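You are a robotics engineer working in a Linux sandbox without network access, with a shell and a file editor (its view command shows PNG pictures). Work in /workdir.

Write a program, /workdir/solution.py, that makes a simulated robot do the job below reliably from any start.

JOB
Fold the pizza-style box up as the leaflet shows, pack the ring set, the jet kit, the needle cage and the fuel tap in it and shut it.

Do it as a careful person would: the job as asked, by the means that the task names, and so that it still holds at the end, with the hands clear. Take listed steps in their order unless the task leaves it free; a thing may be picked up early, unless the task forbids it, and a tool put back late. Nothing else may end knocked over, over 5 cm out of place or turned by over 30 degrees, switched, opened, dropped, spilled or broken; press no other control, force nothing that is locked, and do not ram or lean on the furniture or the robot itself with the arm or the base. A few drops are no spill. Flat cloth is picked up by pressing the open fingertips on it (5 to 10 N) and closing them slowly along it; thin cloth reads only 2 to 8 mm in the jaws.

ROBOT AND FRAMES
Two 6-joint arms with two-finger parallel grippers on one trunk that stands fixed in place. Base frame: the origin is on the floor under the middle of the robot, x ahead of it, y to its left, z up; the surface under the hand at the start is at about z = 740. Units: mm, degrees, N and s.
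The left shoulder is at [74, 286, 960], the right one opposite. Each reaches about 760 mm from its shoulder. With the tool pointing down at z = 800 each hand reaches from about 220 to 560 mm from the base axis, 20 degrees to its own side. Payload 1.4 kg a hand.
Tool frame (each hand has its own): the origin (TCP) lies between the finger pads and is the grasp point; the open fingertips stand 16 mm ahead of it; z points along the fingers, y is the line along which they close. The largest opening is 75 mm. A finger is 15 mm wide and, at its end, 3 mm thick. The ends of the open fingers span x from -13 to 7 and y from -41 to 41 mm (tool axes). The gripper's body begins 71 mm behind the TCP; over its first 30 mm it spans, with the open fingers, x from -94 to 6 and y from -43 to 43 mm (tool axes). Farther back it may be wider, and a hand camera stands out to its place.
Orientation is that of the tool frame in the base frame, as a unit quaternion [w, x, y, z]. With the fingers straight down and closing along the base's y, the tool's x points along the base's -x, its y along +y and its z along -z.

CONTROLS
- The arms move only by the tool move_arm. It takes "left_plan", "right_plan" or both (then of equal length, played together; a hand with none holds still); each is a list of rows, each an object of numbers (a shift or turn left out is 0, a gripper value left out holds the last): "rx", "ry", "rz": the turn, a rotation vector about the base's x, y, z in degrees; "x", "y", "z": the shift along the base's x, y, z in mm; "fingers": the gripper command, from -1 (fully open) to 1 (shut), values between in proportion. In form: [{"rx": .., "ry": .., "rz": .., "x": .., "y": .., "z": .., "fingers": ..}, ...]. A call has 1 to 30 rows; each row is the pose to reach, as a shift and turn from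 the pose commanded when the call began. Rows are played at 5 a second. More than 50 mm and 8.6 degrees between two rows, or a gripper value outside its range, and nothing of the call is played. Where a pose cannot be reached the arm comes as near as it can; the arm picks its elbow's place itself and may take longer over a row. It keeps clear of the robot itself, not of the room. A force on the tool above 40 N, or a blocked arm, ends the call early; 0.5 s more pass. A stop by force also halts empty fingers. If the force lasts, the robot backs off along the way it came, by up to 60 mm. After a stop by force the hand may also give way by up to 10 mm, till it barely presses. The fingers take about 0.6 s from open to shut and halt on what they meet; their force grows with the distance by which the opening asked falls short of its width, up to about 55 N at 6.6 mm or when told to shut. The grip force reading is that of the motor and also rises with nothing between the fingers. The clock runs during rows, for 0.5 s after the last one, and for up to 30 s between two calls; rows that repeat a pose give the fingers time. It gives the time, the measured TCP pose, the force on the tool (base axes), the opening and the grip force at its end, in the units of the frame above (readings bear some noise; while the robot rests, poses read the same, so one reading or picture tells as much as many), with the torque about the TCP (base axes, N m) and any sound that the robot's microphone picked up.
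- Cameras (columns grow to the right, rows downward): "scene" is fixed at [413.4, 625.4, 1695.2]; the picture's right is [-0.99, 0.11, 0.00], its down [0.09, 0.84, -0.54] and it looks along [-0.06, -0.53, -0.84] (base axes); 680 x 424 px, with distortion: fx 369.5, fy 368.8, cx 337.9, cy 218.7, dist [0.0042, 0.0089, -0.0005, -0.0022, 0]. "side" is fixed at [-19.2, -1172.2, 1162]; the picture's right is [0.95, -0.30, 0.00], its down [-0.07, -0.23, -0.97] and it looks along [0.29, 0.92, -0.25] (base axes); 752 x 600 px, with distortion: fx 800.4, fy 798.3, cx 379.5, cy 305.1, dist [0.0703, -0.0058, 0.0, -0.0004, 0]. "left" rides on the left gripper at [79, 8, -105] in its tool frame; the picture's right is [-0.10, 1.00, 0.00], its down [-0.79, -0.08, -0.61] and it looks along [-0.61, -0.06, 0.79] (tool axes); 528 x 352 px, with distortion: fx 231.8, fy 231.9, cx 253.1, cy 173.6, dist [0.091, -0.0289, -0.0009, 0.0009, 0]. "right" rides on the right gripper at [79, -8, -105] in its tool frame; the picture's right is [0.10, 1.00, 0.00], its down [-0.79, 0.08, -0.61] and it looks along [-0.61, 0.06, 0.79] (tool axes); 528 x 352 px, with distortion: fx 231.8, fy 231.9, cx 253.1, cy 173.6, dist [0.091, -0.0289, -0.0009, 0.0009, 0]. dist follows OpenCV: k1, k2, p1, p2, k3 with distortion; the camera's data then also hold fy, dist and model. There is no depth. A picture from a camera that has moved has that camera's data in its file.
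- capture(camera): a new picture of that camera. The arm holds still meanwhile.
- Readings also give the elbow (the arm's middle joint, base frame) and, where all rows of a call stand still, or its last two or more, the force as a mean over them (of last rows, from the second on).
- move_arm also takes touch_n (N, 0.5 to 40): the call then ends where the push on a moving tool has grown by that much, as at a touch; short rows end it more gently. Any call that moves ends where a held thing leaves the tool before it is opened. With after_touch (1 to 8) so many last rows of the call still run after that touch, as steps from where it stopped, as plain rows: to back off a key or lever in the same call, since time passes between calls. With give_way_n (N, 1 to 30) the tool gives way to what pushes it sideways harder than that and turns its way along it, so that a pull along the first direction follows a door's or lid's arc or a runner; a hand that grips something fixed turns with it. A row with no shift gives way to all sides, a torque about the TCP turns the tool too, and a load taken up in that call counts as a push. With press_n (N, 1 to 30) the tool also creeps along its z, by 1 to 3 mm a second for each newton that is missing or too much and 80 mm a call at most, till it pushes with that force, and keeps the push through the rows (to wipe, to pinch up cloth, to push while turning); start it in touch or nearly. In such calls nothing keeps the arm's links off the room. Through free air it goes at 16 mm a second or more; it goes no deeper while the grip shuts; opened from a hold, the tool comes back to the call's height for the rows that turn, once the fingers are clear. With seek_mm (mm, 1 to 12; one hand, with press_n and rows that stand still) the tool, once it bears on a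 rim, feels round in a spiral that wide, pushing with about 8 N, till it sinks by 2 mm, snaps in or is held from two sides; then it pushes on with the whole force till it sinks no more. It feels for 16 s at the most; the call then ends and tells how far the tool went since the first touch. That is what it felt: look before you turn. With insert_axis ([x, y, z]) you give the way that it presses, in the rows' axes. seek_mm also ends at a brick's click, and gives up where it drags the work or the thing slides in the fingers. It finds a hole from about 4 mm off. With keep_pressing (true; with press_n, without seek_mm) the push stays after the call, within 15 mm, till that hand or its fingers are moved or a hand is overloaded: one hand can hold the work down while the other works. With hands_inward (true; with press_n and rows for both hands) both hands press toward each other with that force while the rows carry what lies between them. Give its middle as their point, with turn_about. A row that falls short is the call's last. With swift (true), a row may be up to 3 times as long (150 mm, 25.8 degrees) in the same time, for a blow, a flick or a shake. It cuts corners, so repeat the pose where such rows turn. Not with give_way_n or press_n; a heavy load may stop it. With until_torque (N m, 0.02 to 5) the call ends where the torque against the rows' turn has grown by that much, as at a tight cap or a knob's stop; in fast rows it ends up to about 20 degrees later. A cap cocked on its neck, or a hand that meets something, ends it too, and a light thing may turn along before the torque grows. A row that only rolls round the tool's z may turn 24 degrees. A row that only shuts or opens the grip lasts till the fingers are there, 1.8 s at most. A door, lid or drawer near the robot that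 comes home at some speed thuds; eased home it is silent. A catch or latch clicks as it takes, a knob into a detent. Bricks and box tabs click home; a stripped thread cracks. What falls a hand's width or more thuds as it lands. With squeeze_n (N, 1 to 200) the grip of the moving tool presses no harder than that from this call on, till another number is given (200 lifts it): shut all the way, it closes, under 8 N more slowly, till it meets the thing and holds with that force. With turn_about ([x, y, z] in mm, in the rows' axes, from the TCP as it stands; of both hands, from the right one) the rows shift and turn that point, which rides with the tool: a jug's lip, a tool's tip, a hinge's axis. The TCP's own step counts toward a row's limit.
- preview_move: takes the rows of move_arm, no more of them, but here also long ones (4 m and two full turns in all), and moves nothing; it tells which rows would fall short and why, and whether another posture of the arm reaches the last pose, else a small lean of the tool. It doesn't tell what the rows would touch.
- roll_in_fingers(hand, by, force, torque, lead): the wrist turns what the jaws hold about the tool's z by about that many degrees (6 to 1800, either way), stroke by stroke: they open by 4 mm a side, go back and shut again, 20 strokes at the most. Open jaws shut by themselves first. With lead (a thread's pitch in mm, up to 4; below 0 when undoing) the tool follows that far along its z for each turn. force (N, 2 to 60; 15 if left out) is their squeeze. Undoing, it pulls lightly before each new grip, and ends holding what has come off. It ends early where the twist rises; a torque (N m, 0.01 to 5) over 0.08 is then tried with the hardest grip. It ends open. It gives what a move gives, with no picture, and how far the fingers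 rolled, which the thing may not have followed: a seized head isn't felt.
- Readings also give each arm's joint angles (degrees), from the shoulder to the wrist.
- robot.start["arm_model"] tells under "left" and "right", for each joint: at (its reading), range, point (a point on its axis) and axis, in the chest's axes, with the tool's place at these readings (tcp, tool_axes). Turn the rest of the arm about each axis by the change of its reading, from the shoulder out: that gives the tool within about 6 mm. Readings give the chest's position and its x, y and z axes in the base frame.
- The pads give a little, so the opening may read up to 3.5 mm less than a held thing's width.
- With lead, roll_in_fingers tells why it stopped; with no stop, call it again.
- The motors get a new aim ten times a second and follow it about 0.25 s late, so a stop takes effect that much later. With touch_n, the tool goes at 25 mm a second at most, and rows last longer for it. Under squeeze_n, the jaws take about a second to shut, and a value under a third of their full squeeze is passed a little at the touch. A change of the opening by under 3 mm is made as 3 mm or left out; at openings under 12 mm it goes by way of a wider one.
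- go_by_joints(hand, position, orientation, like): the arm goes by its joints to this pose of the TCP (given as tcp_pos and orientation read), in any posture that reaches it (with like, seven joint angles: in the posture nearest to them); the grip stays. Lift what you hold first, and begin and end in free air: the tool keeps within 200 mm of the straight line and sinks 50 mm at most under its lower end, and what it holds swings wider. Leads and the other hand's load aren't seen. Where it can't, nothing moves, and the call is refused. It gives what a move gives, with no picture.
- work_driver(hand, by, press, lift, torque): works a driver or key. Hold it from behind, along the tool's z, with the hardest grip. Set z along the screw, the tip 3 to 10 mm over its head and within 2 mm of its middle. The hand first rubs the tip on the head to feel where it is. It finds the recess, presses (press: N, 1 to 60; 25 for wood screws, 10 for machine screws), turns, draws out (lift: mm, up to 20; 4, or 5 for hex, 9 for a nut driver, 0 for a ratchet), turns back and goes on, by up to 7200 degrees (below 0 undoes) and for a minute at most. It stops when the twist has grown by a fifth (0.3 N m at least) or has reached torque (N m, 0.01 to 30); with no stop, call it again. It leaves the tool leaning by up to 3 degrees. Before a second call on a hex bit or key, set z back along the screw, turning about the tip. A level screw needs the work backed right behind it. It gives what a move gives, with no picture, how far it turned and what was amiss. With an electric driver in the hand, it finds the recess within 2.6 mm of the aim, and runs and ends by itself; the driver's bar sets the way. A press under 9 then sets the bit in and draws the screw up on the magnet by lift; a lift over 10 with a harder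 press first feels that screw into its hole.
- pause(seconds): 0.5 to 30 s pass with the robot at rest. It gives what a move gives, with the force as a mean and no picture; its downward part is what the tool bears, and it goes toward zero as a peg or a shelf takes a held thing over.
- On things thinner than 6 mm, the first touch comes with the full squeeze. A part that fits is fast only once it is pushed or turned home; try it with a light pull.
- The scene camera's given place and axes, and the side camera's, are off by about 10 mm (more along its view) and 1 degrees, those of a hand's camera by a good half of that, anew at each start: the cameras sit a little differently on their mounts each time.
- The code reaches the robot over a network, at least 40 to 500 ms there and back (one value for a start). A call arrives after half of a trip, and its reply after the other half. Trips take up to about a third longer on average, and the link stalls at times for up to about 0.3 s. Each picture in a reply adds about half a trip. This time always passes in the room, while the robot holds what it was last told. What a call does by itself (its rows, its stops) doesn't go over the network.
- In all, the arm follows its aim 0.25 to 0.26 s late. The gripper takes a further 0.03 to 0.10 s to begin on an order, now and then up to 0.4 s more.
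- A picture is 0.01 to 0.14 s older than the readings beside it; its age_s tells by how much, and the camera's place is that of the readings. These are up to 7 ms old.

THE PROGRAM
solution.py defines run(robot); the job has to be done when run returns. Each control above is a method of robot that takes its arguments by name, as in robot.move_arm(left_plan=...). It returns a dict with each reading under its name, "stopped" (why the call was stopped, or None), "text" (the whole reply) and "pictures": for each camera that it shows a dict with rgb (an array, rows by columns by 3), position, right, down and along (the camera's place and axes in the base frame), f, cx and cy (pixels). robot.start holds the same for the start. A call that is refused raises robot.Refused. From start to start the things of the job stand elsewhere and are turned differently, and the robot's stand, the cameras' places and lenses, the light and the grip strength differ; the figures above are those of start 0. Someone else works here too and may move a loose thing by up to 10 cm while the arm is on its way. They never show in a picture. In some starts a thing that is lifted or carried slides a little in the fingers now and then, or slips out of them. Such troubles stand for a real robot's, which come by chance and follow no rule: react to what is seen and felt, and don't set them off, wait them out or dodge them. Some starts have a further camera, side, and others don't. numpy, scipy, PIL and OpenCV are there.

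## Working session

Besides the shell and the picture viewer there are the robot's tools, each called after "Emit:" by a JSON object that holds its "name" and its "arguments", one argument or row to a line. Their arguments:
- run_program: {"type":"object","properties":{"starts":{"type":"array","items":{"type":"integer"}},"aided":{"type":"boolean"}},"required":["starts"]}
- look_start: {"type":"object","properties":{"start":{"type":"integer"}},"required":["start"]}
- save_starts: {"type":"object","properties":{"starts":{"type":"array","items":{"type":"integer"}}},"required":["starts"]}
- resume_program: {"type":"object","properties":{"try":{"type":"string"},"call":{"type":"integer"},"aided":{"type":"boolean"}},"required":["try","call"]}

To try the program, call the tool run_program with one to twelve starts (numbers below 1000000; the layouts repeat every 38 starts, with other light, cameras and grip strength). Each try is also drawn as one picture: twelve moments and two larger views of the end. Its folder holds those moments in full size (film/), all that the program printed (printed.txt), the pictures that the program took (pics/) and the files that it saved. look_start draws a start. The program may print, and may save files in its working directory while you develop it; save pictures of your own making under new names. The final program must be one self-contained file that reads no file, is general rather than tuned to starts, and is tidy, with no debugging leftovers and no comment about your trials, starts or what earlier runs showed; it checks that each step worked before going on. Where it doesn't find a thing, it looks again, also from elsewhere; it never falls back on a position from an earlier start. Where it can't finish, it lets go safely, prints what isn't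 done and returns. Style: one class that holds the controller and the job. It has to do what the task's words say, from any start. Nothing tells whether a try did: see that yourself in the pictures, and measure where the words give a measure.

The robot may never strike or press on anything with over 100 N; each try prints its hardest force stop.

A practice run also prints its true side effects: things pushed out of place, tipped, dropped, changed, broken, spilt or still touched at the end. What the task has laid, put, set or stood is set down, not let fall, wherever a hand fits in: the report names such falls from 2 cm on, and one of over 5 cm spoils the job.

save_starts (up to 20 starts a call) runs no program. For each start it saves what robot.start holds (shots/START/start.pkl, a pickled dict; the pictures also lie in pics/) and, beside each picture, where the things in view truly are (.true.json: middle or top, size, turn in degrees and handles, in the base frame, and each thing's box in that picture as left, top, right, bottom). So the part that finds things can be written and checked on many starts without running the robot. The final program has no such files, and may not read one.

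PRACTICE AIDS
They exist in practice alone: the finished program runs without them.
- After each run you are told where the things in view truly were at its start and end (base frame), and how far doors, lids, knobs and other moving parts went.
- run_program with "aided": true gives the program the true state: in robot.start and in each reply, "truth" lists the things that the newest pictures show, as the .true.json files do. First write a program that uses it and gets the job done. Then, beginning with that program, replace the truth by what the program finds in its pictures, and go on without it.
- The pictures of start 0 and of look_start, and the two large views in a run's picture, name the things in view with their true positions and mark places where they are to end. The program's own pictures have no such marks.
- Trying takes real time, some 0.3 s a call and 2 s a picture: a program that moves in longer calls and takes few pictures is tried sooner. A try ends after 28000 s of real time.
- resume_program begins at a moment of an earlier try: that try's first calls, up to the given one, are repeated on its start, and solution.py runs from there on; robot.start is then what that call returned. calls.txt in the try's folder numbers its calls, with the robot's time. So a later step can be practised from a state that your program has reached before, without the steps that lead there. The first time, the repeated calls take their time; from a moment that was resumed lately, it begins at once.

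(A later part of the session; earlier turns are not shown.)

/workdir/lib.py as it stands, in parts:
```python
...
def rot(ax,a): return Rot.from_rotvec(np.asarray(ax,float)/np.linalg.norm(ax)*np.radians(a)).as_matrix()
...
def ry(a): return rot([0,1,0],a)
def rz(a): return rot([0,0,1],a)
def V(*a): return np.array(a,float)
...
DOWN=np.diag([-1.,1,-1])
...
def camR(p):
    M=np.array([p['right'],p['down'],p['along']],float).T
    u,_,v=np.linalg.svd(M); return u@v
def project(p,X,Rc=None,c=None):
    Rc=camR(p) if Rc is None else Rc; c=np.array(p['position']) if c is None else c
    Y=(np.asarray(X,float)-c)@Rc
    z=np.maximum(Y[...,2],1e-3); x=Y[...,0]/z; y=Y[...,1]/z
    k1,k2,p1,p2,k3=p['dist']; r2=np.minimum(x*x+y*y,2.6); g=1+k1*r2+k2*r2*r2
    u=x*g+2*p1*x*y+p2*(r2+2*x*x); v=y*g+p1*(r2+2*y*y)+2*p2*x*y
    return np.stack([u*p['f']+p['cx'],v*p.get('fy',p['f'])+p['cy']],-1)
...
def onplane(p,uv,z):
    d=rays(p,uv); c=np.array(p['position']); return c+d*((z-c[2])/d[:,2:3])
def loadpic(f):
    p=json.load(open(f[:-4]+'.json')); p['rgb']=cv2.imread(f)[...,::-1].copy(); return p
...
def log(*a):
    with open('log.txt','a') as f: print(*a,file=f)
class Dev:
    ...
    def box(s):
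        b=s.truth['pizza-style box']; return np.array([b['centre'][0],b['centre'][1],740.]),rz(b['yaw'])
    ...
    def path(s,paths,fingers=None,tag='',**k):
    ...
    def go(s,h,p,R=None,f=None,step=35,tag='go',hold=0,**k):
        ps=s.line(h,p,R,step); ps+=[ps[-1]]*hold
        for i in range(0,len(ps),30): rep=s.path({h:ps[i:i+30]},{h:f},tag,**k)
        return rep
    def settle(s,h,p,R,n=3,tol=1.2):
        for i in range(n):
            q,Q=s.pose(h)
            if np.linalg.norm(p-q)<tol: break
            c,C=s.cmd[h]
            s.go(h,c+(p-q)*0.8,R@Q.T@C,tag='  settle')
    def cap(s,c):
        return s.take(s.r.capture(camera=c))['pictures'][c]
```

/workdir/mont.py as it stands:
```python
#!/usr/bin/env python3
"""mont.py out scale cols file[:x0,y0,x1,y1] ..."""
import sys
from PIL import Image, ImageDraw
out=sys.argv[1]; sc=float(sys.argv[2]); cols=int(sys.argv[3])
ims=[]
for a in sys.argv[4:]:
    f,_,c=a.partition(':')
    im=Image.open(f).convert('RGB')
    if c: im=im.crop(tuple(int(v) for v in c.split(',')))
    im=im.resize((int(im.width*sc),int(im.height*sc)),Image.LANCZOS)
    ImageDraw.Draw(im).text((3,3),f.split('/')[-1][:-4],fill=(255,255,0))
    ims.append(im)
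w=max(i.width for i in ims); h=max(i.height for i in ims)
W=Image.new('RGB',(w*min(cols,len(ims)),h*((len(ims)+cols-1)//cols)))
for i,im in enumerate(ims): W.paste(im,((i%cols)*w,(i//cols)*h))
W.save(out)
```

View /workdir/v/m.png

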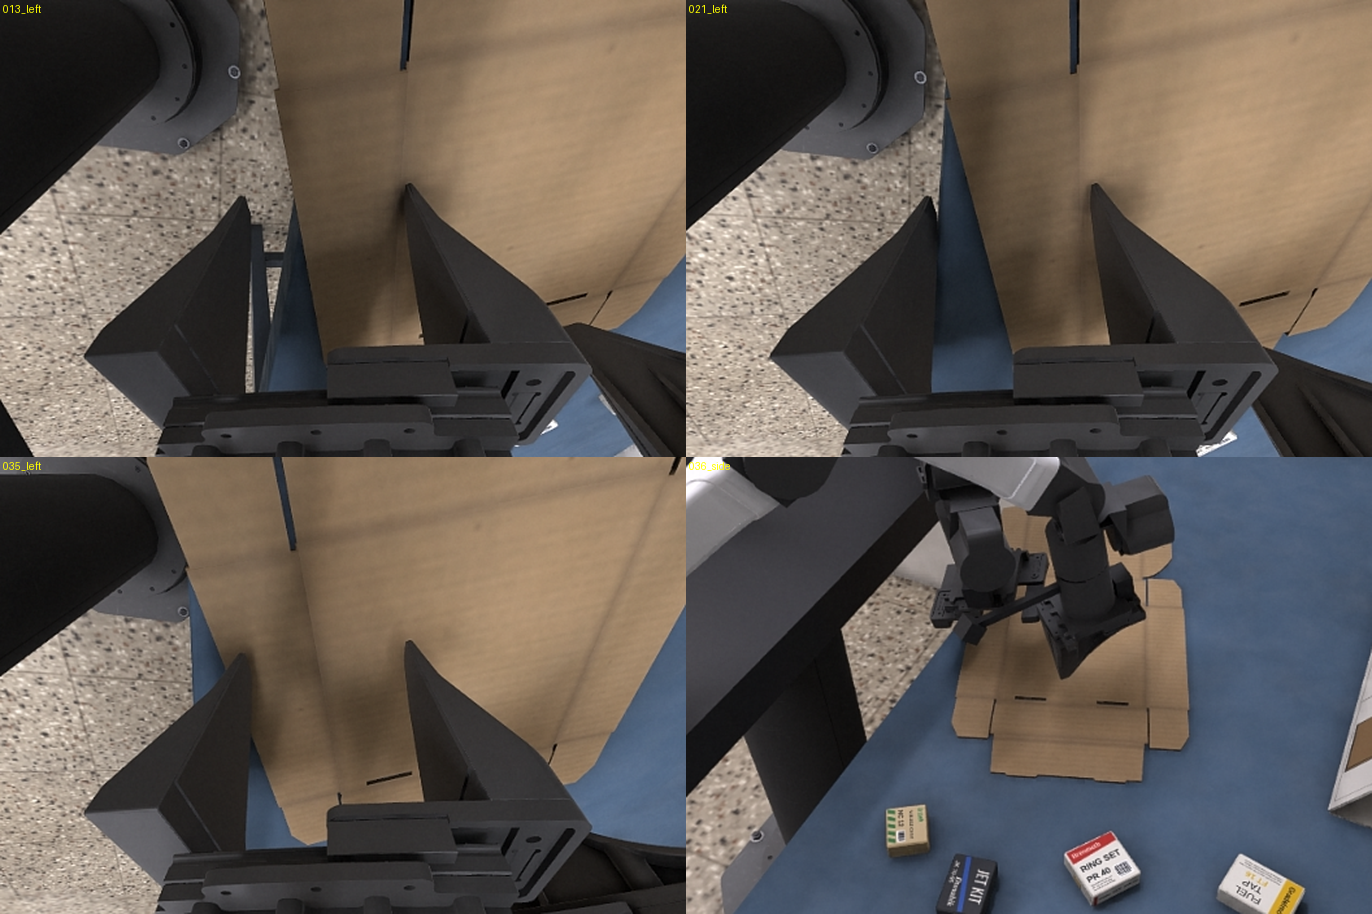

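```bash
cd /workdir; cat > show.sh <<'EOF'
#!/bin/bash
# show.sh [ntail] [cams pattern] [scale] [cols] : log tail and montage of last run
R=$(ls -d runs/*|tail -1); echo $R; tail -${1:-40} $R/log.txt | cut -c1-${W:-200}; tail -5 $R/printed.txt | cut -c1-200
F=$(ls $R/pics/*.png | grep -v /000_ | grep -E "${2:-.}" | tail -${N:-6}); [ -n "$F" ] && python3 mont.py v/m.png ${3:-1} ${4:-3} $F
EOF
chmod +x show.sh
cat > solution.py <<'EOF'
import sys; sys.path.insert(0,'/workdir')
from lib import *
def run(robot):
    d=Dev(robot); o,B=d.box()
    RL=B@ry(-10)@rz(-90)@DOWN
    tipL=lambda P,R=RL: o+B@V(*P)-R@V(0,-39,16)
    d.go('left',tipL((-150,60,120)),RL)
    RH=rz(40)@ry(-20)@rz(-20)@DOWN
    d.go('right',o+B@V(65,-70,80),RH,f=1)
    d.go('right',o+B@V(65,-70,22),RH)
    d.path({'right':[d.cmd['right']]*12},press_n=10,keep_pressing=True,tag='press')
    d.go('left',tipL((-150,60,25))); d.settle('left',tipL((-150,60,25)),RL,2)
    d.go('left',d.cmd['left'][0]+V(0,0,-32),step=10); d.cap('left')
    p=d.cmd['left'][0]
    for i in range(1,6):
        d.go('left',p+B@V(6*i,0,0),tag='slide')
    d.cap('left')
    p=d.cmd['left'][0]
    for i in range(1,12):
        d.go('left',p+B@V(0.2*i*i,0,5*i),tag='up')
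    d.cap('left');d.cap('side')
EOF
```

```text
(no output)
```

Emit:
{"name": "run_program", "arguments": {
  "starts": [7],
  "aided": true
}}

```text
start 7: the program ran to its end; ended at 35 s after 28 calls; force stops 0; side effects: po box is still touched; picture: runs/007_start7/film.png
truly, at the start (base frame, mm): pizza-style box middle [380.0, 66.0, 741.0], turned 10.0 degrees; ring set middle [274.0, -379.0, 749.0], turned 7.0 degrees; pizza-style box inside top [379.0, 67.0, 743.0], turned 10.0 degrees; jet kit middle [302.0, -273.0, 750.0], turned 102.0 degrees; needle cage middle [389.0, -245.0, 750.0], turned -100.0 degrees; fuel tap middle [463.0, -367.0, 750.0], turned -101.0 degrees; pizza-style box left side middle [270.0, 47.0, 741.0], turned to 0.0 degrees (shut 90.0, open 0.0); pizza-style box left front ear middle [289.0, -69.0, 741.0], turned to -0.0 degrees (shut 90.0, open 0.0); pizza-style box front wall middle [399.0, -49.0, 741.0], turned to -0.0 degrees (shut 90.0, open 0.0); pizza-style box wall top middle [403.0, -77.0, 741.0], turned to -0.0 degrees (shut 90.0, open 0.0); pizza-style box inner wall middle [408.0, -104.0, 741.0], turned to 0.0 degrees (shut 90.0, open 0.0); pizza-style box left back ear middle [251.0, 161.0, 741.0], turned to 0.0 degrees (shut 90.0, open 0.0); pizza-style box back wall middle [360.0, 180.0, 741.0], turned to -0.0 degrees (shut 90.0, open 0.0); pizza-style box right side middle [489.0, 84.0, 741.0], turned to 0.0 degrees (shut 90.0, open 0.0); pizza-style box right front ear middle [508.0, -32.0, 741.0], turned to -0.0 degrees (shut 90.0, open 0.0); pizza-style box right back ear middle [470.0, 198.0, 741.0], turned to 0.0 degrees (shut 90.0, open 0.0)
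truly, at the end (base frame, mm): pizza-style box middle [391.0, 74.0, 741.0], turned 9.0 degrees; ring set middle [274.0, -379.0, 749.0], turned 7.0 degrees; pizza-style box inside top [391.0, 76.0, 743.0], turned 9.0 degrees; jet kit middle [302.0, -273.0, 750.0], turned 102.0 degrees; needle cage middle [389.0, -245.0, 750.0], turned -100.0 degrees; fuel tap middle [463.0, -367.0, 750.0], turned -101.0 degrees; pizza-style box right front ear middle [519.0, -23.0, 742.0], turned to 0.0 degrees (shut 90.0, open 0.0); pizza-style box front wall middle [410.0, -40.0, 742.0], turned to 0.0 degrees (shut 90.0, open 0.0); pizza-style box left side middle [281.0, 56.0, 742.0], turned to -0.0 degrees (shut 90.0, open 0.0); pizza-style box left back ear middle [262.0, 170.0, 742.0], turned to 0.0 degrees (shut 90.0, open 0.0); pizza-style box right side middle [501.0, 92.0, 741.0], turned to 0.0 degrees (shut 90.0, open 0.0); pizza-style box wall top middle [414.0, -68.0, 742.0], turned to -0.0 degrees (shut 90.0, open 0.0); pizza-style box back wall middle [372.0, 189.0, 742.0], turned to 0.0 degrees (shut 90.0, open 0.0); pizza-style box inner wall middle [419.0, -95.0, 742.0], turned to -0.0 degrees (shut 90.0, open 0.0); pizza-style box left lid wing middle [254.0, 285.0, 742.0], turned to 0.0 degrees (shut 90.0, open 0.0); pizza-style box left front ear middle [300.0, -60.0, 742.0], turned to 0.0 degrees (shut 90.0, open 0.0)
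truly, parts that move: pizza-style box left side turns from 90 (shut) to 0 (open) degrees: 0 at the start, 0 to 0 on the way, -0 at the end; pizza-style box left front ear turns from 90 (shut) to 0 (open) degrees: -0 at the start, -0 to -0 on the way, 0 at the end; pizza-style box front wall turns from 90 (shut) to 0 (open) degrees: -0 at the start, -0 to -0 on the way, 0 at the end; pizza-style box wall top turns from 90 (shut) to 0 (open) degrees: -0 at the start, -0 to -0 on the way, -0 at the end; pizza-style box inner wall turns from 90 (shut) to 0 (open) degrees: 0 at the start, 0 to 0 on the way, -0 at the end; pizza-style box left back ear turns from 90 (shut) to 0 (open) degrees: 0 at the start, 0 to 0 on the way, 0 at the end; pizza-style box back wall turns from 90 (shut) to 0 (open) degrees: -0 at the start, -0 to -0 on the way, 0 at the end; pizza-style box right side turns from 90 (shut) to 0 (open) degrees: 0 at the start, 0 to 0 on the way, 0 at the end
```

```bash
cd /workdir; ./show.sh 30 . 0.9 2
```

```text
runs/007_start7
go t=3.2 l: p=[-119.3   62.4  140.5] e=[ 4.9 -2.4  2. ] F=[ 3.5 -5.3  1.2] w=75.1 | box [380.0, 66.0, 741.0] 10.0 t0   
go t=6.6 r: p=[ 58.  -72.2  86.7] e=[ 7.   2.2 -6.7] F=[-8.8 -4.2  0.6] w=0.0 | box [380.0, 66.0, 741.0] 10.0 t0   
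go t=7.9 r: p=[ 62.4 -69.4  32. ] e=[  2.6  -0.6 -10. ] F=[ 1.2 -0.9  2.3] w=0.0 | box [380.0, 66.0, 741.0] 10.0 t0   
press t=11.1 r: p=[ 67.7 -66.7  23.4] e=[0. 0. 0.] F=[-11.4  -5.9  11.3] w=0.0 | box [385.0, 69.0, 741.0] 11.0 t0   
go t=12.5 l: p=[-124.1   62.    54.6] e=[ 4.2 -2.8 -7.1] F=[-0.3  0.6  2.5] w=75.1 | box [386.0, 70.0, 741.0] 11.0 t0   
  settle t=13.5 l: p=[-118.5   54.2   47.5] e=[ 1.9  2.7 -5.6] F=[0.  0.2 2.3] w=75.1 | box [386.0, 70.0, 741.0] 11.0 t0   
  settle t=14.5 l: p=[-117.1   54.8   44.5] e=[-0.6  6.2 -2.6] F=[-1.1  2.8  2.7] w=75.1 | box [386.0, 70.0, 741.0] 11.0 t0   
go t=16.3 l: p=[-118.6   57.7   22.7] e=[  0.8   3.3 -12.8] F=[-0.6 -0.4 10.3] w=74.8 | box [386.0, 70.0, 741.0] 11.0 t0   
slide t=17.7 l: p=[-117.6   58.    22.6] e=[  5.8   2.8 -12.7] F=[-4.   1.3 11.5] w=75.1 | box [386.0, 70.0, 741.0] 11.0 t0   
slide t=18.8 l: p=[-116.7   57.8   22. ] e=[ 11.    2.9 -12.1] F=[-6.7  3.6 13.2] w=75.1 | box [386.0, 70.0, 741.0] 11.0 t0   
slide t=19.8 l: p=[-115.8   58.    21.2] e=[ 16.    2.7 -11.3] F=[-7.1  2.8 13.6] w=75.1 | box [386.0, 70.0, 741.0] 11.0 t0   
slide t=20.8 l: p=[-114.9   58.2   20.1] e=[ 21.2   2.3 -10.2] F=[-8.6  2.1 14.1] w=75.1 | box [386.0, 70.0, 741.0] 11.0 t0   
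slide t=21.8 l: p=[-114.4   58.1   19.7] e=[26.7  2.3 -9.8] F=[-9.3  2.6 11.8] w=75.1 | box [386.0, 70.0, 741.0] 11.0 t0   
up t=23.4 l: p=[-114.6   58.8   19.7] e=[26.   1.8 -4.8] F=[-9.7  2.3 11.2] w=75.1 | box [387.0, 70.0, 741.0] 11.0 t0   
up t=24.4 l: p=[-110.2   59.9   20.6] e=[22.3  0.7 -0.7] F=[-5.2  2.5  8.5] w=75.1 | box [387.0, 70.0, 741.0] 11.0 t0   
up t=25.4 l: p=[-102.2   59.8   22.6] e=[11.7 -3.4  2.3] F=[-3.4  2.5  0.6] w=75.1 | box [389.0, 73.0, 741.0] 10.0 t0   
up t=26.4 l: p=[-102.6   58.5   23.1] e=[11.4 -4.4  6.8] F=[-3.4  1.6 -2.4] w=75.1 | box [390.0, 74.0, 741.0] 9.0 t0   
up t=27.4 l: p=[-101.7   59.2   25.6] e=[11.3 -5.   9.3] F=[-2.3 -0.1 -4.8] w=75.1 | box [391.0, 74.0, 741.0] 9.0 t0   
up t=28.5 l: p=[-95.8  57.8  30.4] e=[ 7.7 -3.5  9.5] F=[-1.1  0.2 -4.3] w=75.1 | box [391.0, 74.0, 741.0] 9.0 t0   
up t=29.5 l: p=[-93.3  57.4  35.1] e=[ 7.7 -3.1  9.8] F=[-1.9 -0.1 -3.8] w=75.1 | box [391.0, 74.0, 741.0] 9.0 t0   
up t=30.5 l: p=[-90.3  57.7  39.9] e=[ 7.7 -3.4 10. ] F=[-0.8 -0.1 -4.5] w=75.1 | box [391.0, 74.0, 741.0] 9.0 t0   
up t=31.5 l: p=[-86.5  58.4  45. ] e=[ 7.4 -3.9  9.9] F=[-1.2  0.7 -4.4] w=75.1 | box [391.0, 74.0, 741.0] 9.0 t0   
up t=32.5 l: p=[-82.9  58.2  49.4] e=[ 7.5 -3.7 10.5] F=[-1.5 -0.5 -3.9] w=75.1 | box [391.0, 74.0, 741.0] 9.0 t0   
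up t=33.5 l: p=[-77.8  57.6  54.8] e=[ 6.6 -3.  10.1] F=[-1.3 -0.7 -3.4] w=75.1 | box [391.0, 74.0, 741.0] 9.0 t0   
```

View /workdir/v/m.png

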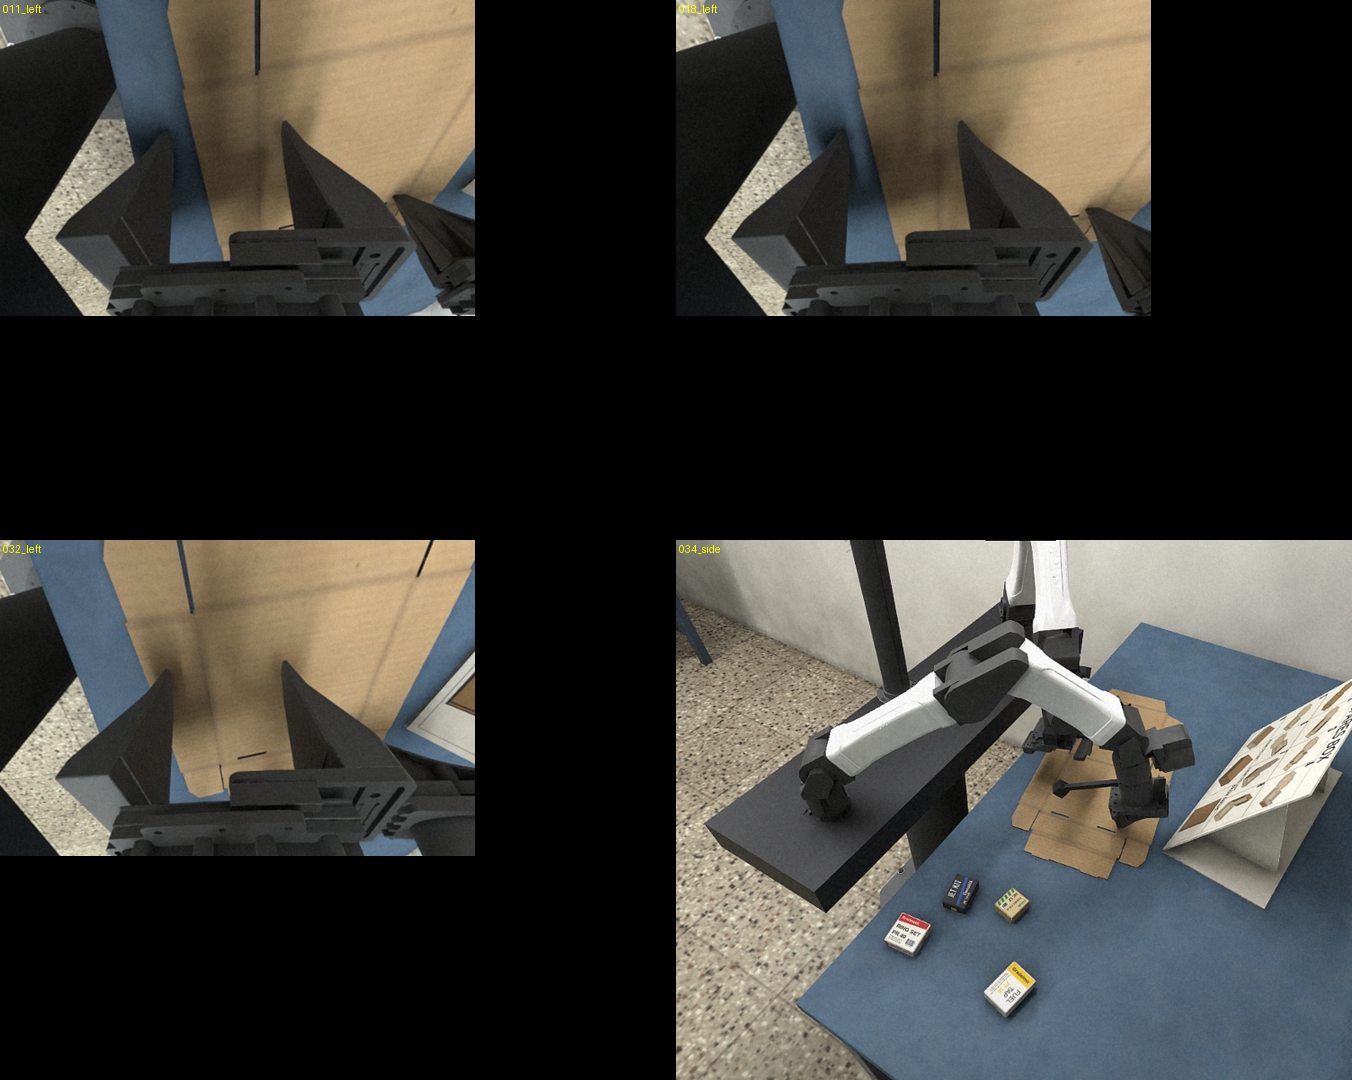

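```bash
cd /workdir
cat > vis.py <<'EOF'
from lib import *
def mirror(P): return [(-x,y) for x,y in P][::-1]
def sym(P): return list(P)+mirror(P)
_side=[(86.5,-88.3),(136,-88.3),(136,88.3),(86.5,88.3)]
_fear=[(89.3,-88.3),(89.3,-146.7),(123,-146.7),(133.5,-128),(133.5,-88.3)]
_bear=[(89.3,88.3),(133.5,88.3),(133.5,124),(123,143),(89.3,143)]
_wing=[(82,144),(93,146.5),(101,153),(110,166),(120.4,188),(120.4,289),(82,305)]
# name: parent, hinge point, hinge axis, outline (counter-clockwise, flat)
PANELS={
 'base':(None,None,None,[(86.5,-91.6),(86.5,91.6),(-86.5,91.6),(-86.5,-91.6)]),
 'LS':('base',(-86.5,0),(0,1),mirror(_side)),
 'RS':('base',(86.5,0),(0,-1),_side),
 'LFE':('LS',(0,-88.3),(-1,0),mirror(_fear)),
 'RFE':('RS',(0,-88.3),(-1,0),_fear),
 'LBE':('LS',(0,88.3),(1,0),mirror(_bear)),
 'RBE':('RS',(0,88.3),(1,0),_bear),
 'FW':('base',(0,-91.6),(-1,0),sym([(88,-140.6),(88,-91.6)])),
 'WT':('FW',(0,-140.6),(-1,0),sym([(84,-147.4),(84,-140.6)])),
 'IW':('WT',(0,-147.4),(-1,0),sym([(30.5,-193),(32,-195.8),(63,-195.8),(64.5,-193),(81,-193),(84,-147.4)])),
 'BW':('base',(0,91.6),(1,0),sym([(88,91.6),(88,140.5)])),
 'LID':('BW',(0,140.5),(1,0),sym([(82,140.5),(82,313)])),
 'LW':('LID',(-82,0),(0,1),mirror(_wing)),
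 'RW':('LID',(82,0),(0,-1),_wing),
 'FL':('LID',(0,313),(1,0),sym([(78,313),(66,352.5)])),
}
NAMES=list(PANELS)
SLOTS=[[(29,-86.8),(66,-86.8),(66,-82.6),(29,-82.6)]]; SLOTS.append(mirror(SLOTS[0]))
def frames(ang):
    T={}
    for n,(par,pt,ax,_) in PANELS.items():
        if par is None: T[n]=(np.eye(3),np.zeros(3)); continue
        R=rot((*ax,0),ang.get(n,0)); c=V(*pt,1.5); Rp,tp=T[par]
        T[n]=(Rp@R,tp+Rp@(c-R@c))
    return T
def inside(P,q):
    P=np.asarray(P,float); a,b=P,np.roll(P,-1,0)
    x,y=q[:,0:1],q[:,1:2]
    with np.errstate(all='ignore'):
        return (((a[:,1]>y)!=(b[:,1]>y))&(x<a[:,0]+(y-a[:,1])*(b[:,0]-a[:,0])/(b[:,1]-a[:,1]))).sum(1)%2==1
def make_samples(step=5):
    out=[]
    for i,(n,(par,pt,ax,P)) in enumerate(PANELS.items()):
        P=np.array(P,float)
        for j,(a,b) in enumerate(zip(P,np.roll(P,-1,0))):
            L=np.linalg.norm(b-a)
            if L<4: continue
            t=(b-a)/L; k=max(1,int((L-3)/step))
            for s in (np.arange(k)+.5)/k*(L-3)+1.5: out.append((i,j,*(a+t*s),*t))
    for P in SLOTS:
        P=np.array(P[::-1],float)
        for j,(a,b) in enumerate(zip(P,np.roll(P,-1,0))):
            L=np.linalg.norm(b-a); t=(b-a)/L; k=max(2,int((L-3)/step))
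            for s in (np.arange(k)+.5)/k*(L-3)+1.5: out.append((0,10+j,*(a+t*s),*t))
    return np.array(out)
SAMPLES=make_samples()
def cast(T,c,X):
    """nearest hit of rays from c through X: (panel index or -1, fraction)"""
    best=np.full(len(X),np.inf); who=np.full(len(X),-1)
    for i,n in enumerate(NAMES):
        R,t=T[n]; cl=R.T@(c-t); d=(X-c)@R
        z=3. if cl[2]>1.5 else 0.
        with np.errstate(all='ignore'): s=(z-cl[2])/d[:,2]
        q=cl[:2]+d[:,:2]*s[:,None]
        ok=(s>0)&(s<best)&inside(PANELS[n][3],q)
        if i==0:
            for S in SLOTS: ok&=~inside(S,q)
        best[ok]=s[ok]; who[ok]=i
    return who,best
def sample(im,uv):
    sh=uv.shape[:-1]; uv=uv.reshape(sh[0],-1,2).astype(np.float32)
    return cv2.remap(im,uv[...,0],uv[...,1],cv2.INTER_LINEAR,borderMode=cv2.BORDER_REPLICATE).reshape(*sh,*im.shape[2:])
def flatfit(p,Rc,c,mask=None,spans=(25,15,8,4,3,3),prior=(10,4),dbg=False):
    """camera pose in the box frame from the flat blank's outline"""
    rgb=cv2.GaussianBlur(p['rgb'].astype(np.float32),(0,0),0.7); F=rgb[...,0]-rgb[...,2]*1.0+0.3*rgb[...,0]
    H,W=F.shape; S=SAMPLES; T=frames({})
    X=np.c_[S[:,2:4],np.full(len(S),3.)]; tg=np.c_[S[:,4:6],np.zeros(len(S))]; out=np.c_[tg[:,1],-tg[:,0],tg[:,2]]
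    free=cast(T,V(0,0,1e4),X+out*2.5)[0]<0
    S,X,tg,out=S[free],X[free],tg[free],out[free]
    x=np.zeros(6); R0,c0=Rc,c
    pose=lambda x:(Rot.from_rotvec(np.radians(x[3:])).as_matrix()@R0,c0+x[:3])
    for L in spans:
        Rc,c=pose(x)
        u=project(p,X,Rc,c); t=project(p,X+tg,Rc,c)-u; t/=np.linalg.norm(t,axis=1,keepdims=True)+1e-9
        n=np.c_[-t[:,1],t[:,0]]; n*=np.sign(((project(p,X+out,Rc,c)-u)*n).sum(1))[:,None]
        Y=(X-c)@Rc
        ok=(Y[:,2]>20)&((Y[:,0]**2+Y[:,1]**2)<2.2*Y[:,2]**2)&(u[:,0]>3)&(u[:,0]<W-4)&(u[:,1]>3)&(u[:,1]<H-4)
        k=np.arange(-L-1,L+1.1,.5); pts=u[:,None]+n[:,None]*k[None,:,None]
        prof=sample(F,pts); g=prof[:,:-4]-prof[:,4:]; kk=k[2:-2]
        if mask is not None: g=g*(sample(mask,pts)[:,2:-2]<.5)
        j=np.argmax(g*np.exp(-.5*(kk/L)**2),1); I=np.arange(len(j)); jj=np.clip(j,1,len(kk)-2)
        a,b,cc=g[I,jj-1],g[I,jj],g[I,jj+1]; d=kk[jj]+.5*np.clip(.5*(a-cc)/np.minimum(a-2*b+cc,-1e-6),-1,1)
        ok&=(b>12)&(j==jj)&(a>0)&(cc>0)
        tgt=u+n*d[:,None]
        for it in range(3):
            f=lambda x:((project(p,X[ok],*pose(x))-tgt[ok])*n[ok]).sum(1)
            r=f(x); J=np.stack([(f(x+e*.05)-r)/.05 for e in np.eye(6)],1)
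            w=1/(1+(r/(L/5))**2)/max(1,L/4)**2; P=np.diag([prior[0]**-2.]*3+[prior[1]**-2.]*3)
            A=J.T@(J*w[:,None])+P
            x=x-np.linalg.solve(A,J.T@(w*r)+P@x)
    r=f(x)
    res=dict(n=int((abs(r)<1).sum()),rms=float(np.median(abs(r))) if len(r) else 9,cov=np.linalg.inv(A))
    if dbg: res.update(S=S[ok],tgt=tgt[ok],r=r,out=out[ok],X=X[ok])
    return (*pose(x),res)
def draw(p,Rc,c,ang={},sc=2):
    im=cv2.resize(p['rgb'],None,fx=sc,fy=sc,interpolation=cv2.INTER_CUBIC); T=frames(ang)
    for n in NAMES:
        R,t=T[n]; P=np.array(PANELS[n][3],float); z=3. if (R.T@(c-t))[2]>1.5 else 0.
        Q=np.vstack([np.linspace(a,b,max(2,int(np.linalg.norm(a-b)/2))) for a,b in zip(P,np.roll(P,-1,0))])
        X=np.c_[Q,np.full(len(Q),z)]@R.T+t; vis=cast(T,c,X)[1]>.985
        for u in project(p,X[vis&(((X-c)@Rc)[:,2]>20)],Rc,c): cv2.circle(im,tuple(int(v) for v in ((u+.5)*sc-.5)*16),8,(255,0,0),-1,cv2.LINE_AA,4)
    return im
EOF
cat > t_fit.py <<'EOF'
from vis import *
import pickle,collections
acc=collections.defaultdict(list); ims=[]
def do(p,o,B,tag):
    R0,c0=B.T@camR(p),B.T@(V(*p['position'])-o)
    dark=cv2.dilate(((p['rgb'].astype(int).max(2)<75)&(abs(p['rgb'][...,0].astype(int)-p['rgb'][...,2])<12)).astype(np.uint8),np.ones((1,1)))
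    dark=cv2.dilate(cv2.morphologyEx(dark,cv2.MORPH_OPEN,np.ones((7,7))),np.ones((9,9))).astype(np.float32)
    Rc,c,res=flatfit(p,R0,c0,dark,dbg=True)
    if res['n']>90 and res['rms']<.45:
        q=dict(p,position=c,right=Rc[:,0],down=Rc[:,1],along=Rc[:,2])
        e=((onplane(q,res['tgt'],3)-res['X'])*res['out']).sum(1)
        for s,v,o_,x in zip(res['S'],e,res['out'],res['X']):
            if abs(v)<3.5: acc[(NAMES[int(s[0])],int(s[1]))].append((v,float(o_@(c-x)>0)))
    print(tag,res['n'],round(res['rms'],2),c-c0,Rot.from_matrix(Rc@R0.T).as_rotvec(degrees=True))
    return draw(p,Rc,c)
for f in ('002','004','007'): ims.append(do(loadpic(f'runs/004_start0/pics/{f}_left.png'),V(382,156,740),rz(14),f))
for s in range(38):
    d=pickle.load(open(f'shots/{s}/start.pkl','rb')); b=[t for t in json.load(open(f'shots/{s}/pics/000_left.true.json'))['things']+json.load(open(f'shots/{s}/pics/000_scene.true.json'))['things'] if t['name']=='pizza-style box'][0]
    im=do(d['pictures']['left'],V(*b['centre'][:2],740),rz(b['yaw']),s)
    if s==0: ims.append(im)
for k,v in sorted(acc.items()):
    v=np.array(v); P=PANELS[k[0]][3]
    if len(v)>15: print(k,(P[k[1]],P[(k[1]+1)%len(P)]) if k[1]<10 else '',len(v),'hidden face %.1f visible face %.1f'%tuple(np.median(v[v[:,1]==i,0]) if (v[:,1]==i).sum()>5 else np.nan for i in (0,1)))
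cv2.imwrite('v/m.png',np.vstack([np.hstack(ims[:2]),np.hstack(ims[2:4])])[...,::-1])
EOF
python3 t_fit.py 2>&1 | awk 'NR<14 || NR>41'
```

```text
002 146 0.32 [ -4.5  -1.3 -13.8] [-0.2 -1.2  1.3]
004 144 0.28 [ 4.9 -6.5 -9.3] [0.1 0.4 1.8]
007 92 0.18 [ 4.7 -2.7 -8.3] [-1.2  0.5  1.8]
0 216 0.25 [ -0.3  -1.9 -12.4] [ 0.4 -0.1  1.3]
1 231 0.31 [-0.3  3.8 -3.7] [-1.5  0.5  5. ]
2 222 0.26 [ 3.3  6.2 -1.9] [ 1.8  1.  -0.9]
3 207 0.3 [-1.2  2.1 -4.5] [-0.9  0.2  1.6]
4 213 0.3 [ 2.8 16.7 -9.8] [ 1.4 -0.9 -3.1]
5 144 0.27 [-2.8  0.2 -2. ] [-1.2  1.   1.1]
6 219 0.33 [-8.7 -0.9 -4.9] [ 1.3 -4.  -0.4]
7 192 0.24 [-1.8 -2.6 -8. ] [ 0.5 -3.   1.2]
8 236 0.33 [ -4.9  -4.2 -12.5] [-0.9 -2.2 -1.4]
9 241 0.29 [ -7.5 -10.4  -8. ] [-0.1 -5.7  4.8]
('BW', 1) ((88, 140.5), (-88, 140.5)) 59 hidden face -1.0 visible face nan
('FL', 0) ((78, 313), (66, 352.5)) 127 hidden face -1.2 visible face nan
('FL', 1) ((66, 352.5), (-66, 352.5)) 317 hidden face -0.0 visible face nan
('FL', 2) ((-66, 352.5), (-78, 313)) 70 hidden face -0.6 visible face -0.6
('IW', 1) ((32, -195.8), (63, -195.8)) 158 hidden face 0.6 visible face nan
('IW', 3) ((64.5, -193), (81, -193)) 68 hidden face 0.6 visible face nan
('IW', 4) ((81, -193), (84, -147.4)) 284 hidden face -0.1 visible face nan
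('IW', 6) ((-84, -147.4), (-81, -193)) 254 hidden face -0.3 visible face 0.2
('IW', 7) ((-81, -193), (-64.5, -193)) 62 hidden face -0.2 visible face nan
('IW', 9) ((-63, -195.8), (-32, -195.8)) 146 hidden face 0.1 visible face nan
('IW', 11)  313 hidden face 0.2 visible face nan
('LBE', 0) ((-89.3, 143), (-123, 143)) 174 hidden face -0.0 visible face 0.2
('LBE', 1) ((-123, 143), (-133.5, 124)) 78 hidden face 0.2 visible face 0.3
('LBE', 2) ((-133.5, 124), (-133.5, 88.3)) 162 hidden face 0.3 visible face 0.3
('LFE', 0) ((-133.5, -88.3), (-133.5, -128)) 210 hidden face nan visible face 0.2
('LFE', 1) ((-133.5, -128), (-123, -146.7)) 90 hidden face -0.2 visible face 0.1
('LFE', 2) ((-123, -146.7), (-89.3, -146.7)) 186 hidden face 0.1 visible face 0.1
('LFE', 3) ((-89.3, -146.7), (-89.3, -88.3)) 33 hidden face -0.9 visible face nan
('LID', 0) ((82, 140.5), (82, 313)) 55 hidden face -1.1 visible face nan
('LID', 1) ((82, 313), (-82, 313)) 30 hidden face -1.1 visible face nan
('LID', 2) ((-82, 313), (-82, 140.5)) 40 hidden face nan visible face 1.9
('LS', 1) ((-136, 88.3), (-136, -88.3)) 1010 hidden face -0.3 visible face -0.4
('LW', 0) ((-82, 305), (-120.4, 289)) 67 hidden face 0.1 visible face nan
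('LW', 1) ((-120.4, 289), (-120.4, 188)) 281 hidden face 2.8 visible face 2.7
('LW', 2) ((-120.4, 188), (-110, 166)) 99 hidden face nan visible face 1.4
('LW', 3) ((-110, 166), (-101, 153)) 55 hidden face nan visible face -0.0
('LW', 4) ((-101, 153), (-93, 146.5)) 30 hidden face nan visible face -0.9
('LW', 5) ((-93, 146.5), (-82, 144)) 31 hidden face nan visible face -0.9
('RBE', 1) ((133.5, 88.3), (133.5, 124)) 161 hidden face -0.6 visible face nan
('RBE', 2) ((133.5, 124), (123, 143)) 86 hidden face -0.3 visible face nan
('RBE', 3) ((123, 143), (89.3, 143)) 185 hidden face 0.8 visible face 0.1
('RFE', 0) ((89.3, -88.3), (89.3, -146.7)) 35 hidden face nan visible face -1.3
('RFE', 1) ((89.3, -146.7), (123, -146.7)) 210 hidden face 1.0 visible face 0.5
('RFE', 2) ((123, -146.7), (133.5, -128)) 105 hidden face 0.5 visible face nan
('RFE', 3) ((133.5, -128), (133.5, -88.3)) 250 hidden face 0.1 visible face nan
('RS', 1) ((136, -88.3), (136, 88.3)) 953 hidden face -0.5 visible face nan
('RW', 0) ((82, 144), (93, 146.5)) 33 hidden face nan visible face -2.6
('RW', 1) ((93, 146.5), (101, 153)) 30 hidden face -2.9 visible face -2.3
('RW', 2) ((101, 153), (110, 166)) 67 hidden face -2.0 visible face nan
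('RW', 3) ((110, 166), (120.4, 188)) 125 hidden face -0.6 visible face nan
('RW', 4) ((120.4, 188), (120.4, 289)) 553 hidden face 1.0 visible face nan
('RW', 5) ((120.4, 289), (82, 305)) 168 hidden face 0.3 visible face nan
('WT', 0) ((84, -147.4), (84, -140.6)) 35 hidden face -1.8 visible face nan
('WT', 2) ((-84, -140.6), (-84, -147.4)) 34 hidden face nan visible face -0.0
('base', 10)  456 hidden face -0.8 visible face -0.2
('base', 11)  150 hidden face -0.2 visible face 0.9
('base', 12)  456 hidden face -0.9 visible face -0.8
('base', 13)  154 hidden face -0.2 visible face 1.1
```

View /workdir/v/m.png

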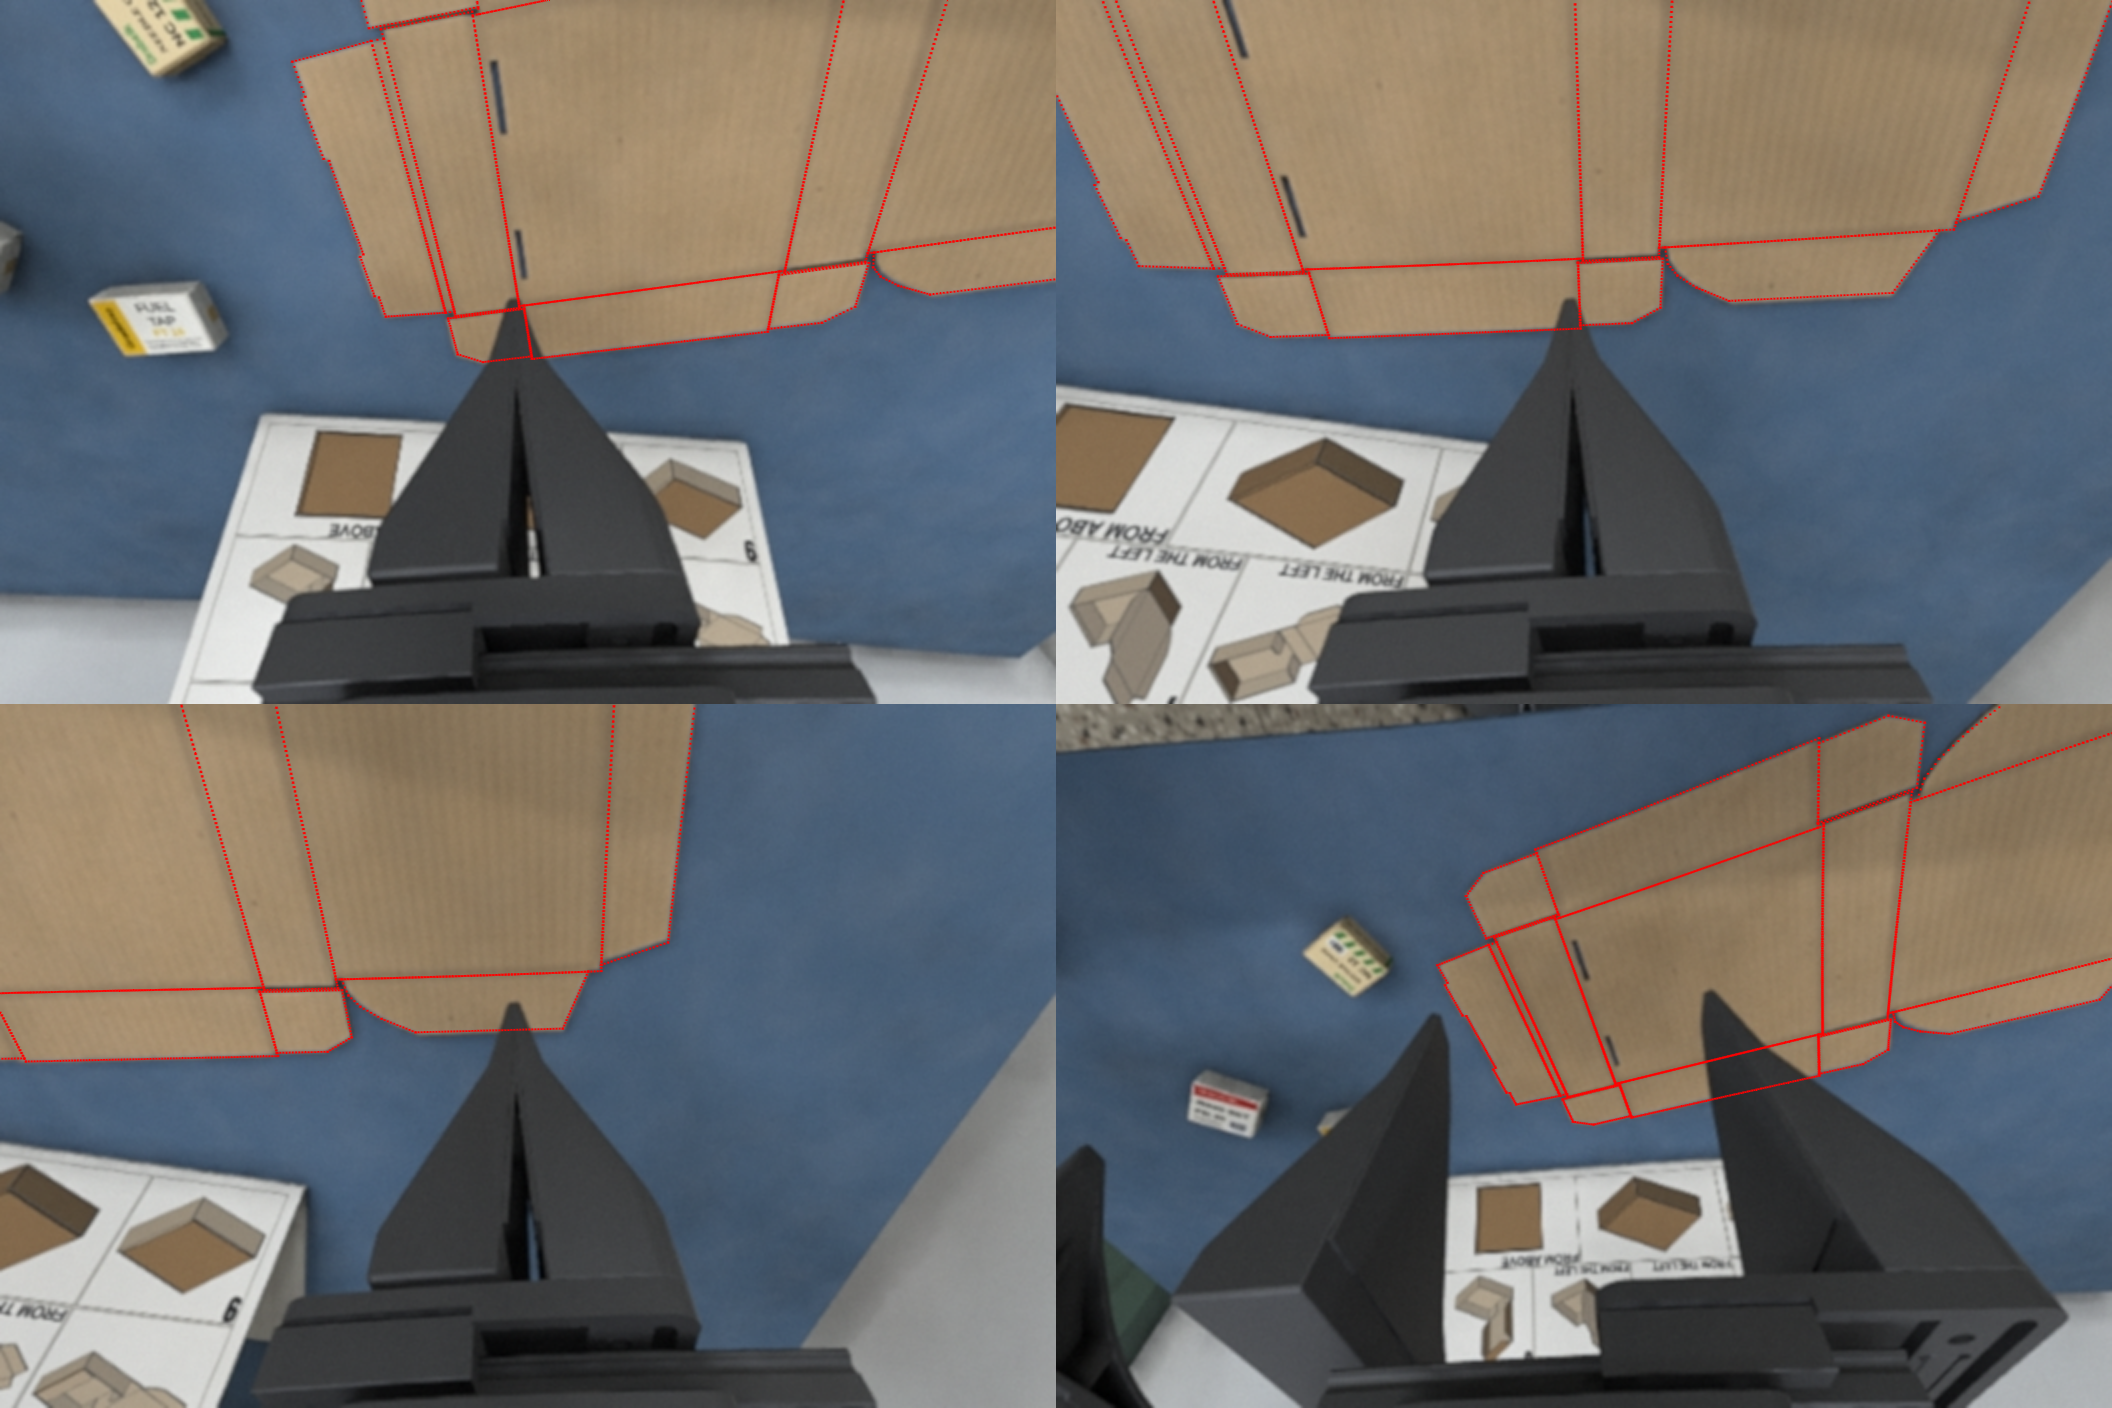

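```bash
cd /workdir; cat > t_fing.py <<'EOF'
from vis import *
import pickle
ims=[]
for h in SG:
    A=[]
    for s in range(38):
        d=pickle.load(open(f'shots/{s}/start.pkl','rb')); p=d['pictures'][h]
        A.append(p['rgb'].astype(np.float32))
        if s<3:
            R=q2R(d[h+'_orientation']); print(h,R.T@(V(*p['position'])-d[h+'_tcp_pos']),np.round(R.T@camR(p),3).T.tolist(),d[h+'_width'])
    m=np.median(A,0); m=(255*(m/255)**.55).astype(np.uint8)
    ims.append(cv2.resize(m[110:],None,fx=3,fy=3,interpolation=cv2.INTER_CUBIC))
cv2.imwrite('v/m.png',np.vstack(ims)[...,::-1])
EOF
python3 t_fing.py
```

```text
left [  78.2    7.9 -105.1] [[-0.098, 0.995, 0.0], [-0.786, -0.077, -0.614], [-0.611, -0.061, 0.79]] 75.1
left [  78.5    7.4 -105.5] [[-0.099, 0.995, -0.002], [-0.787, -0.079, -0.612], [-0.609, -0.059, 0.791]] 75.0
left [  79.5    8.1 -105.1] [[-0.096, 0.995, 0.0], [-0.786, -0.075, -0.613], [-0.61, -0.059, 0.79]] 75.0
right [  77.2   -8.5 -104.6] [[0.097, 0.995, -0.001], [-0.786, 0.076, -0.613], [-0.61, 0.06, 0.79]] 75.1
right [  76.8   -8.3 -104.5] [[0.098, 0.995, -0.001], [-0.787, 0.077, -0.612], [-0.609, 0.061, 0.791]] 75.0
right [  80.    -6.3 -104.6] [[0.1, 0.995, 0.002], [-0.786, 0.08, -0.613], [-0.61, 0.06, 0.79]] 75.0
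```

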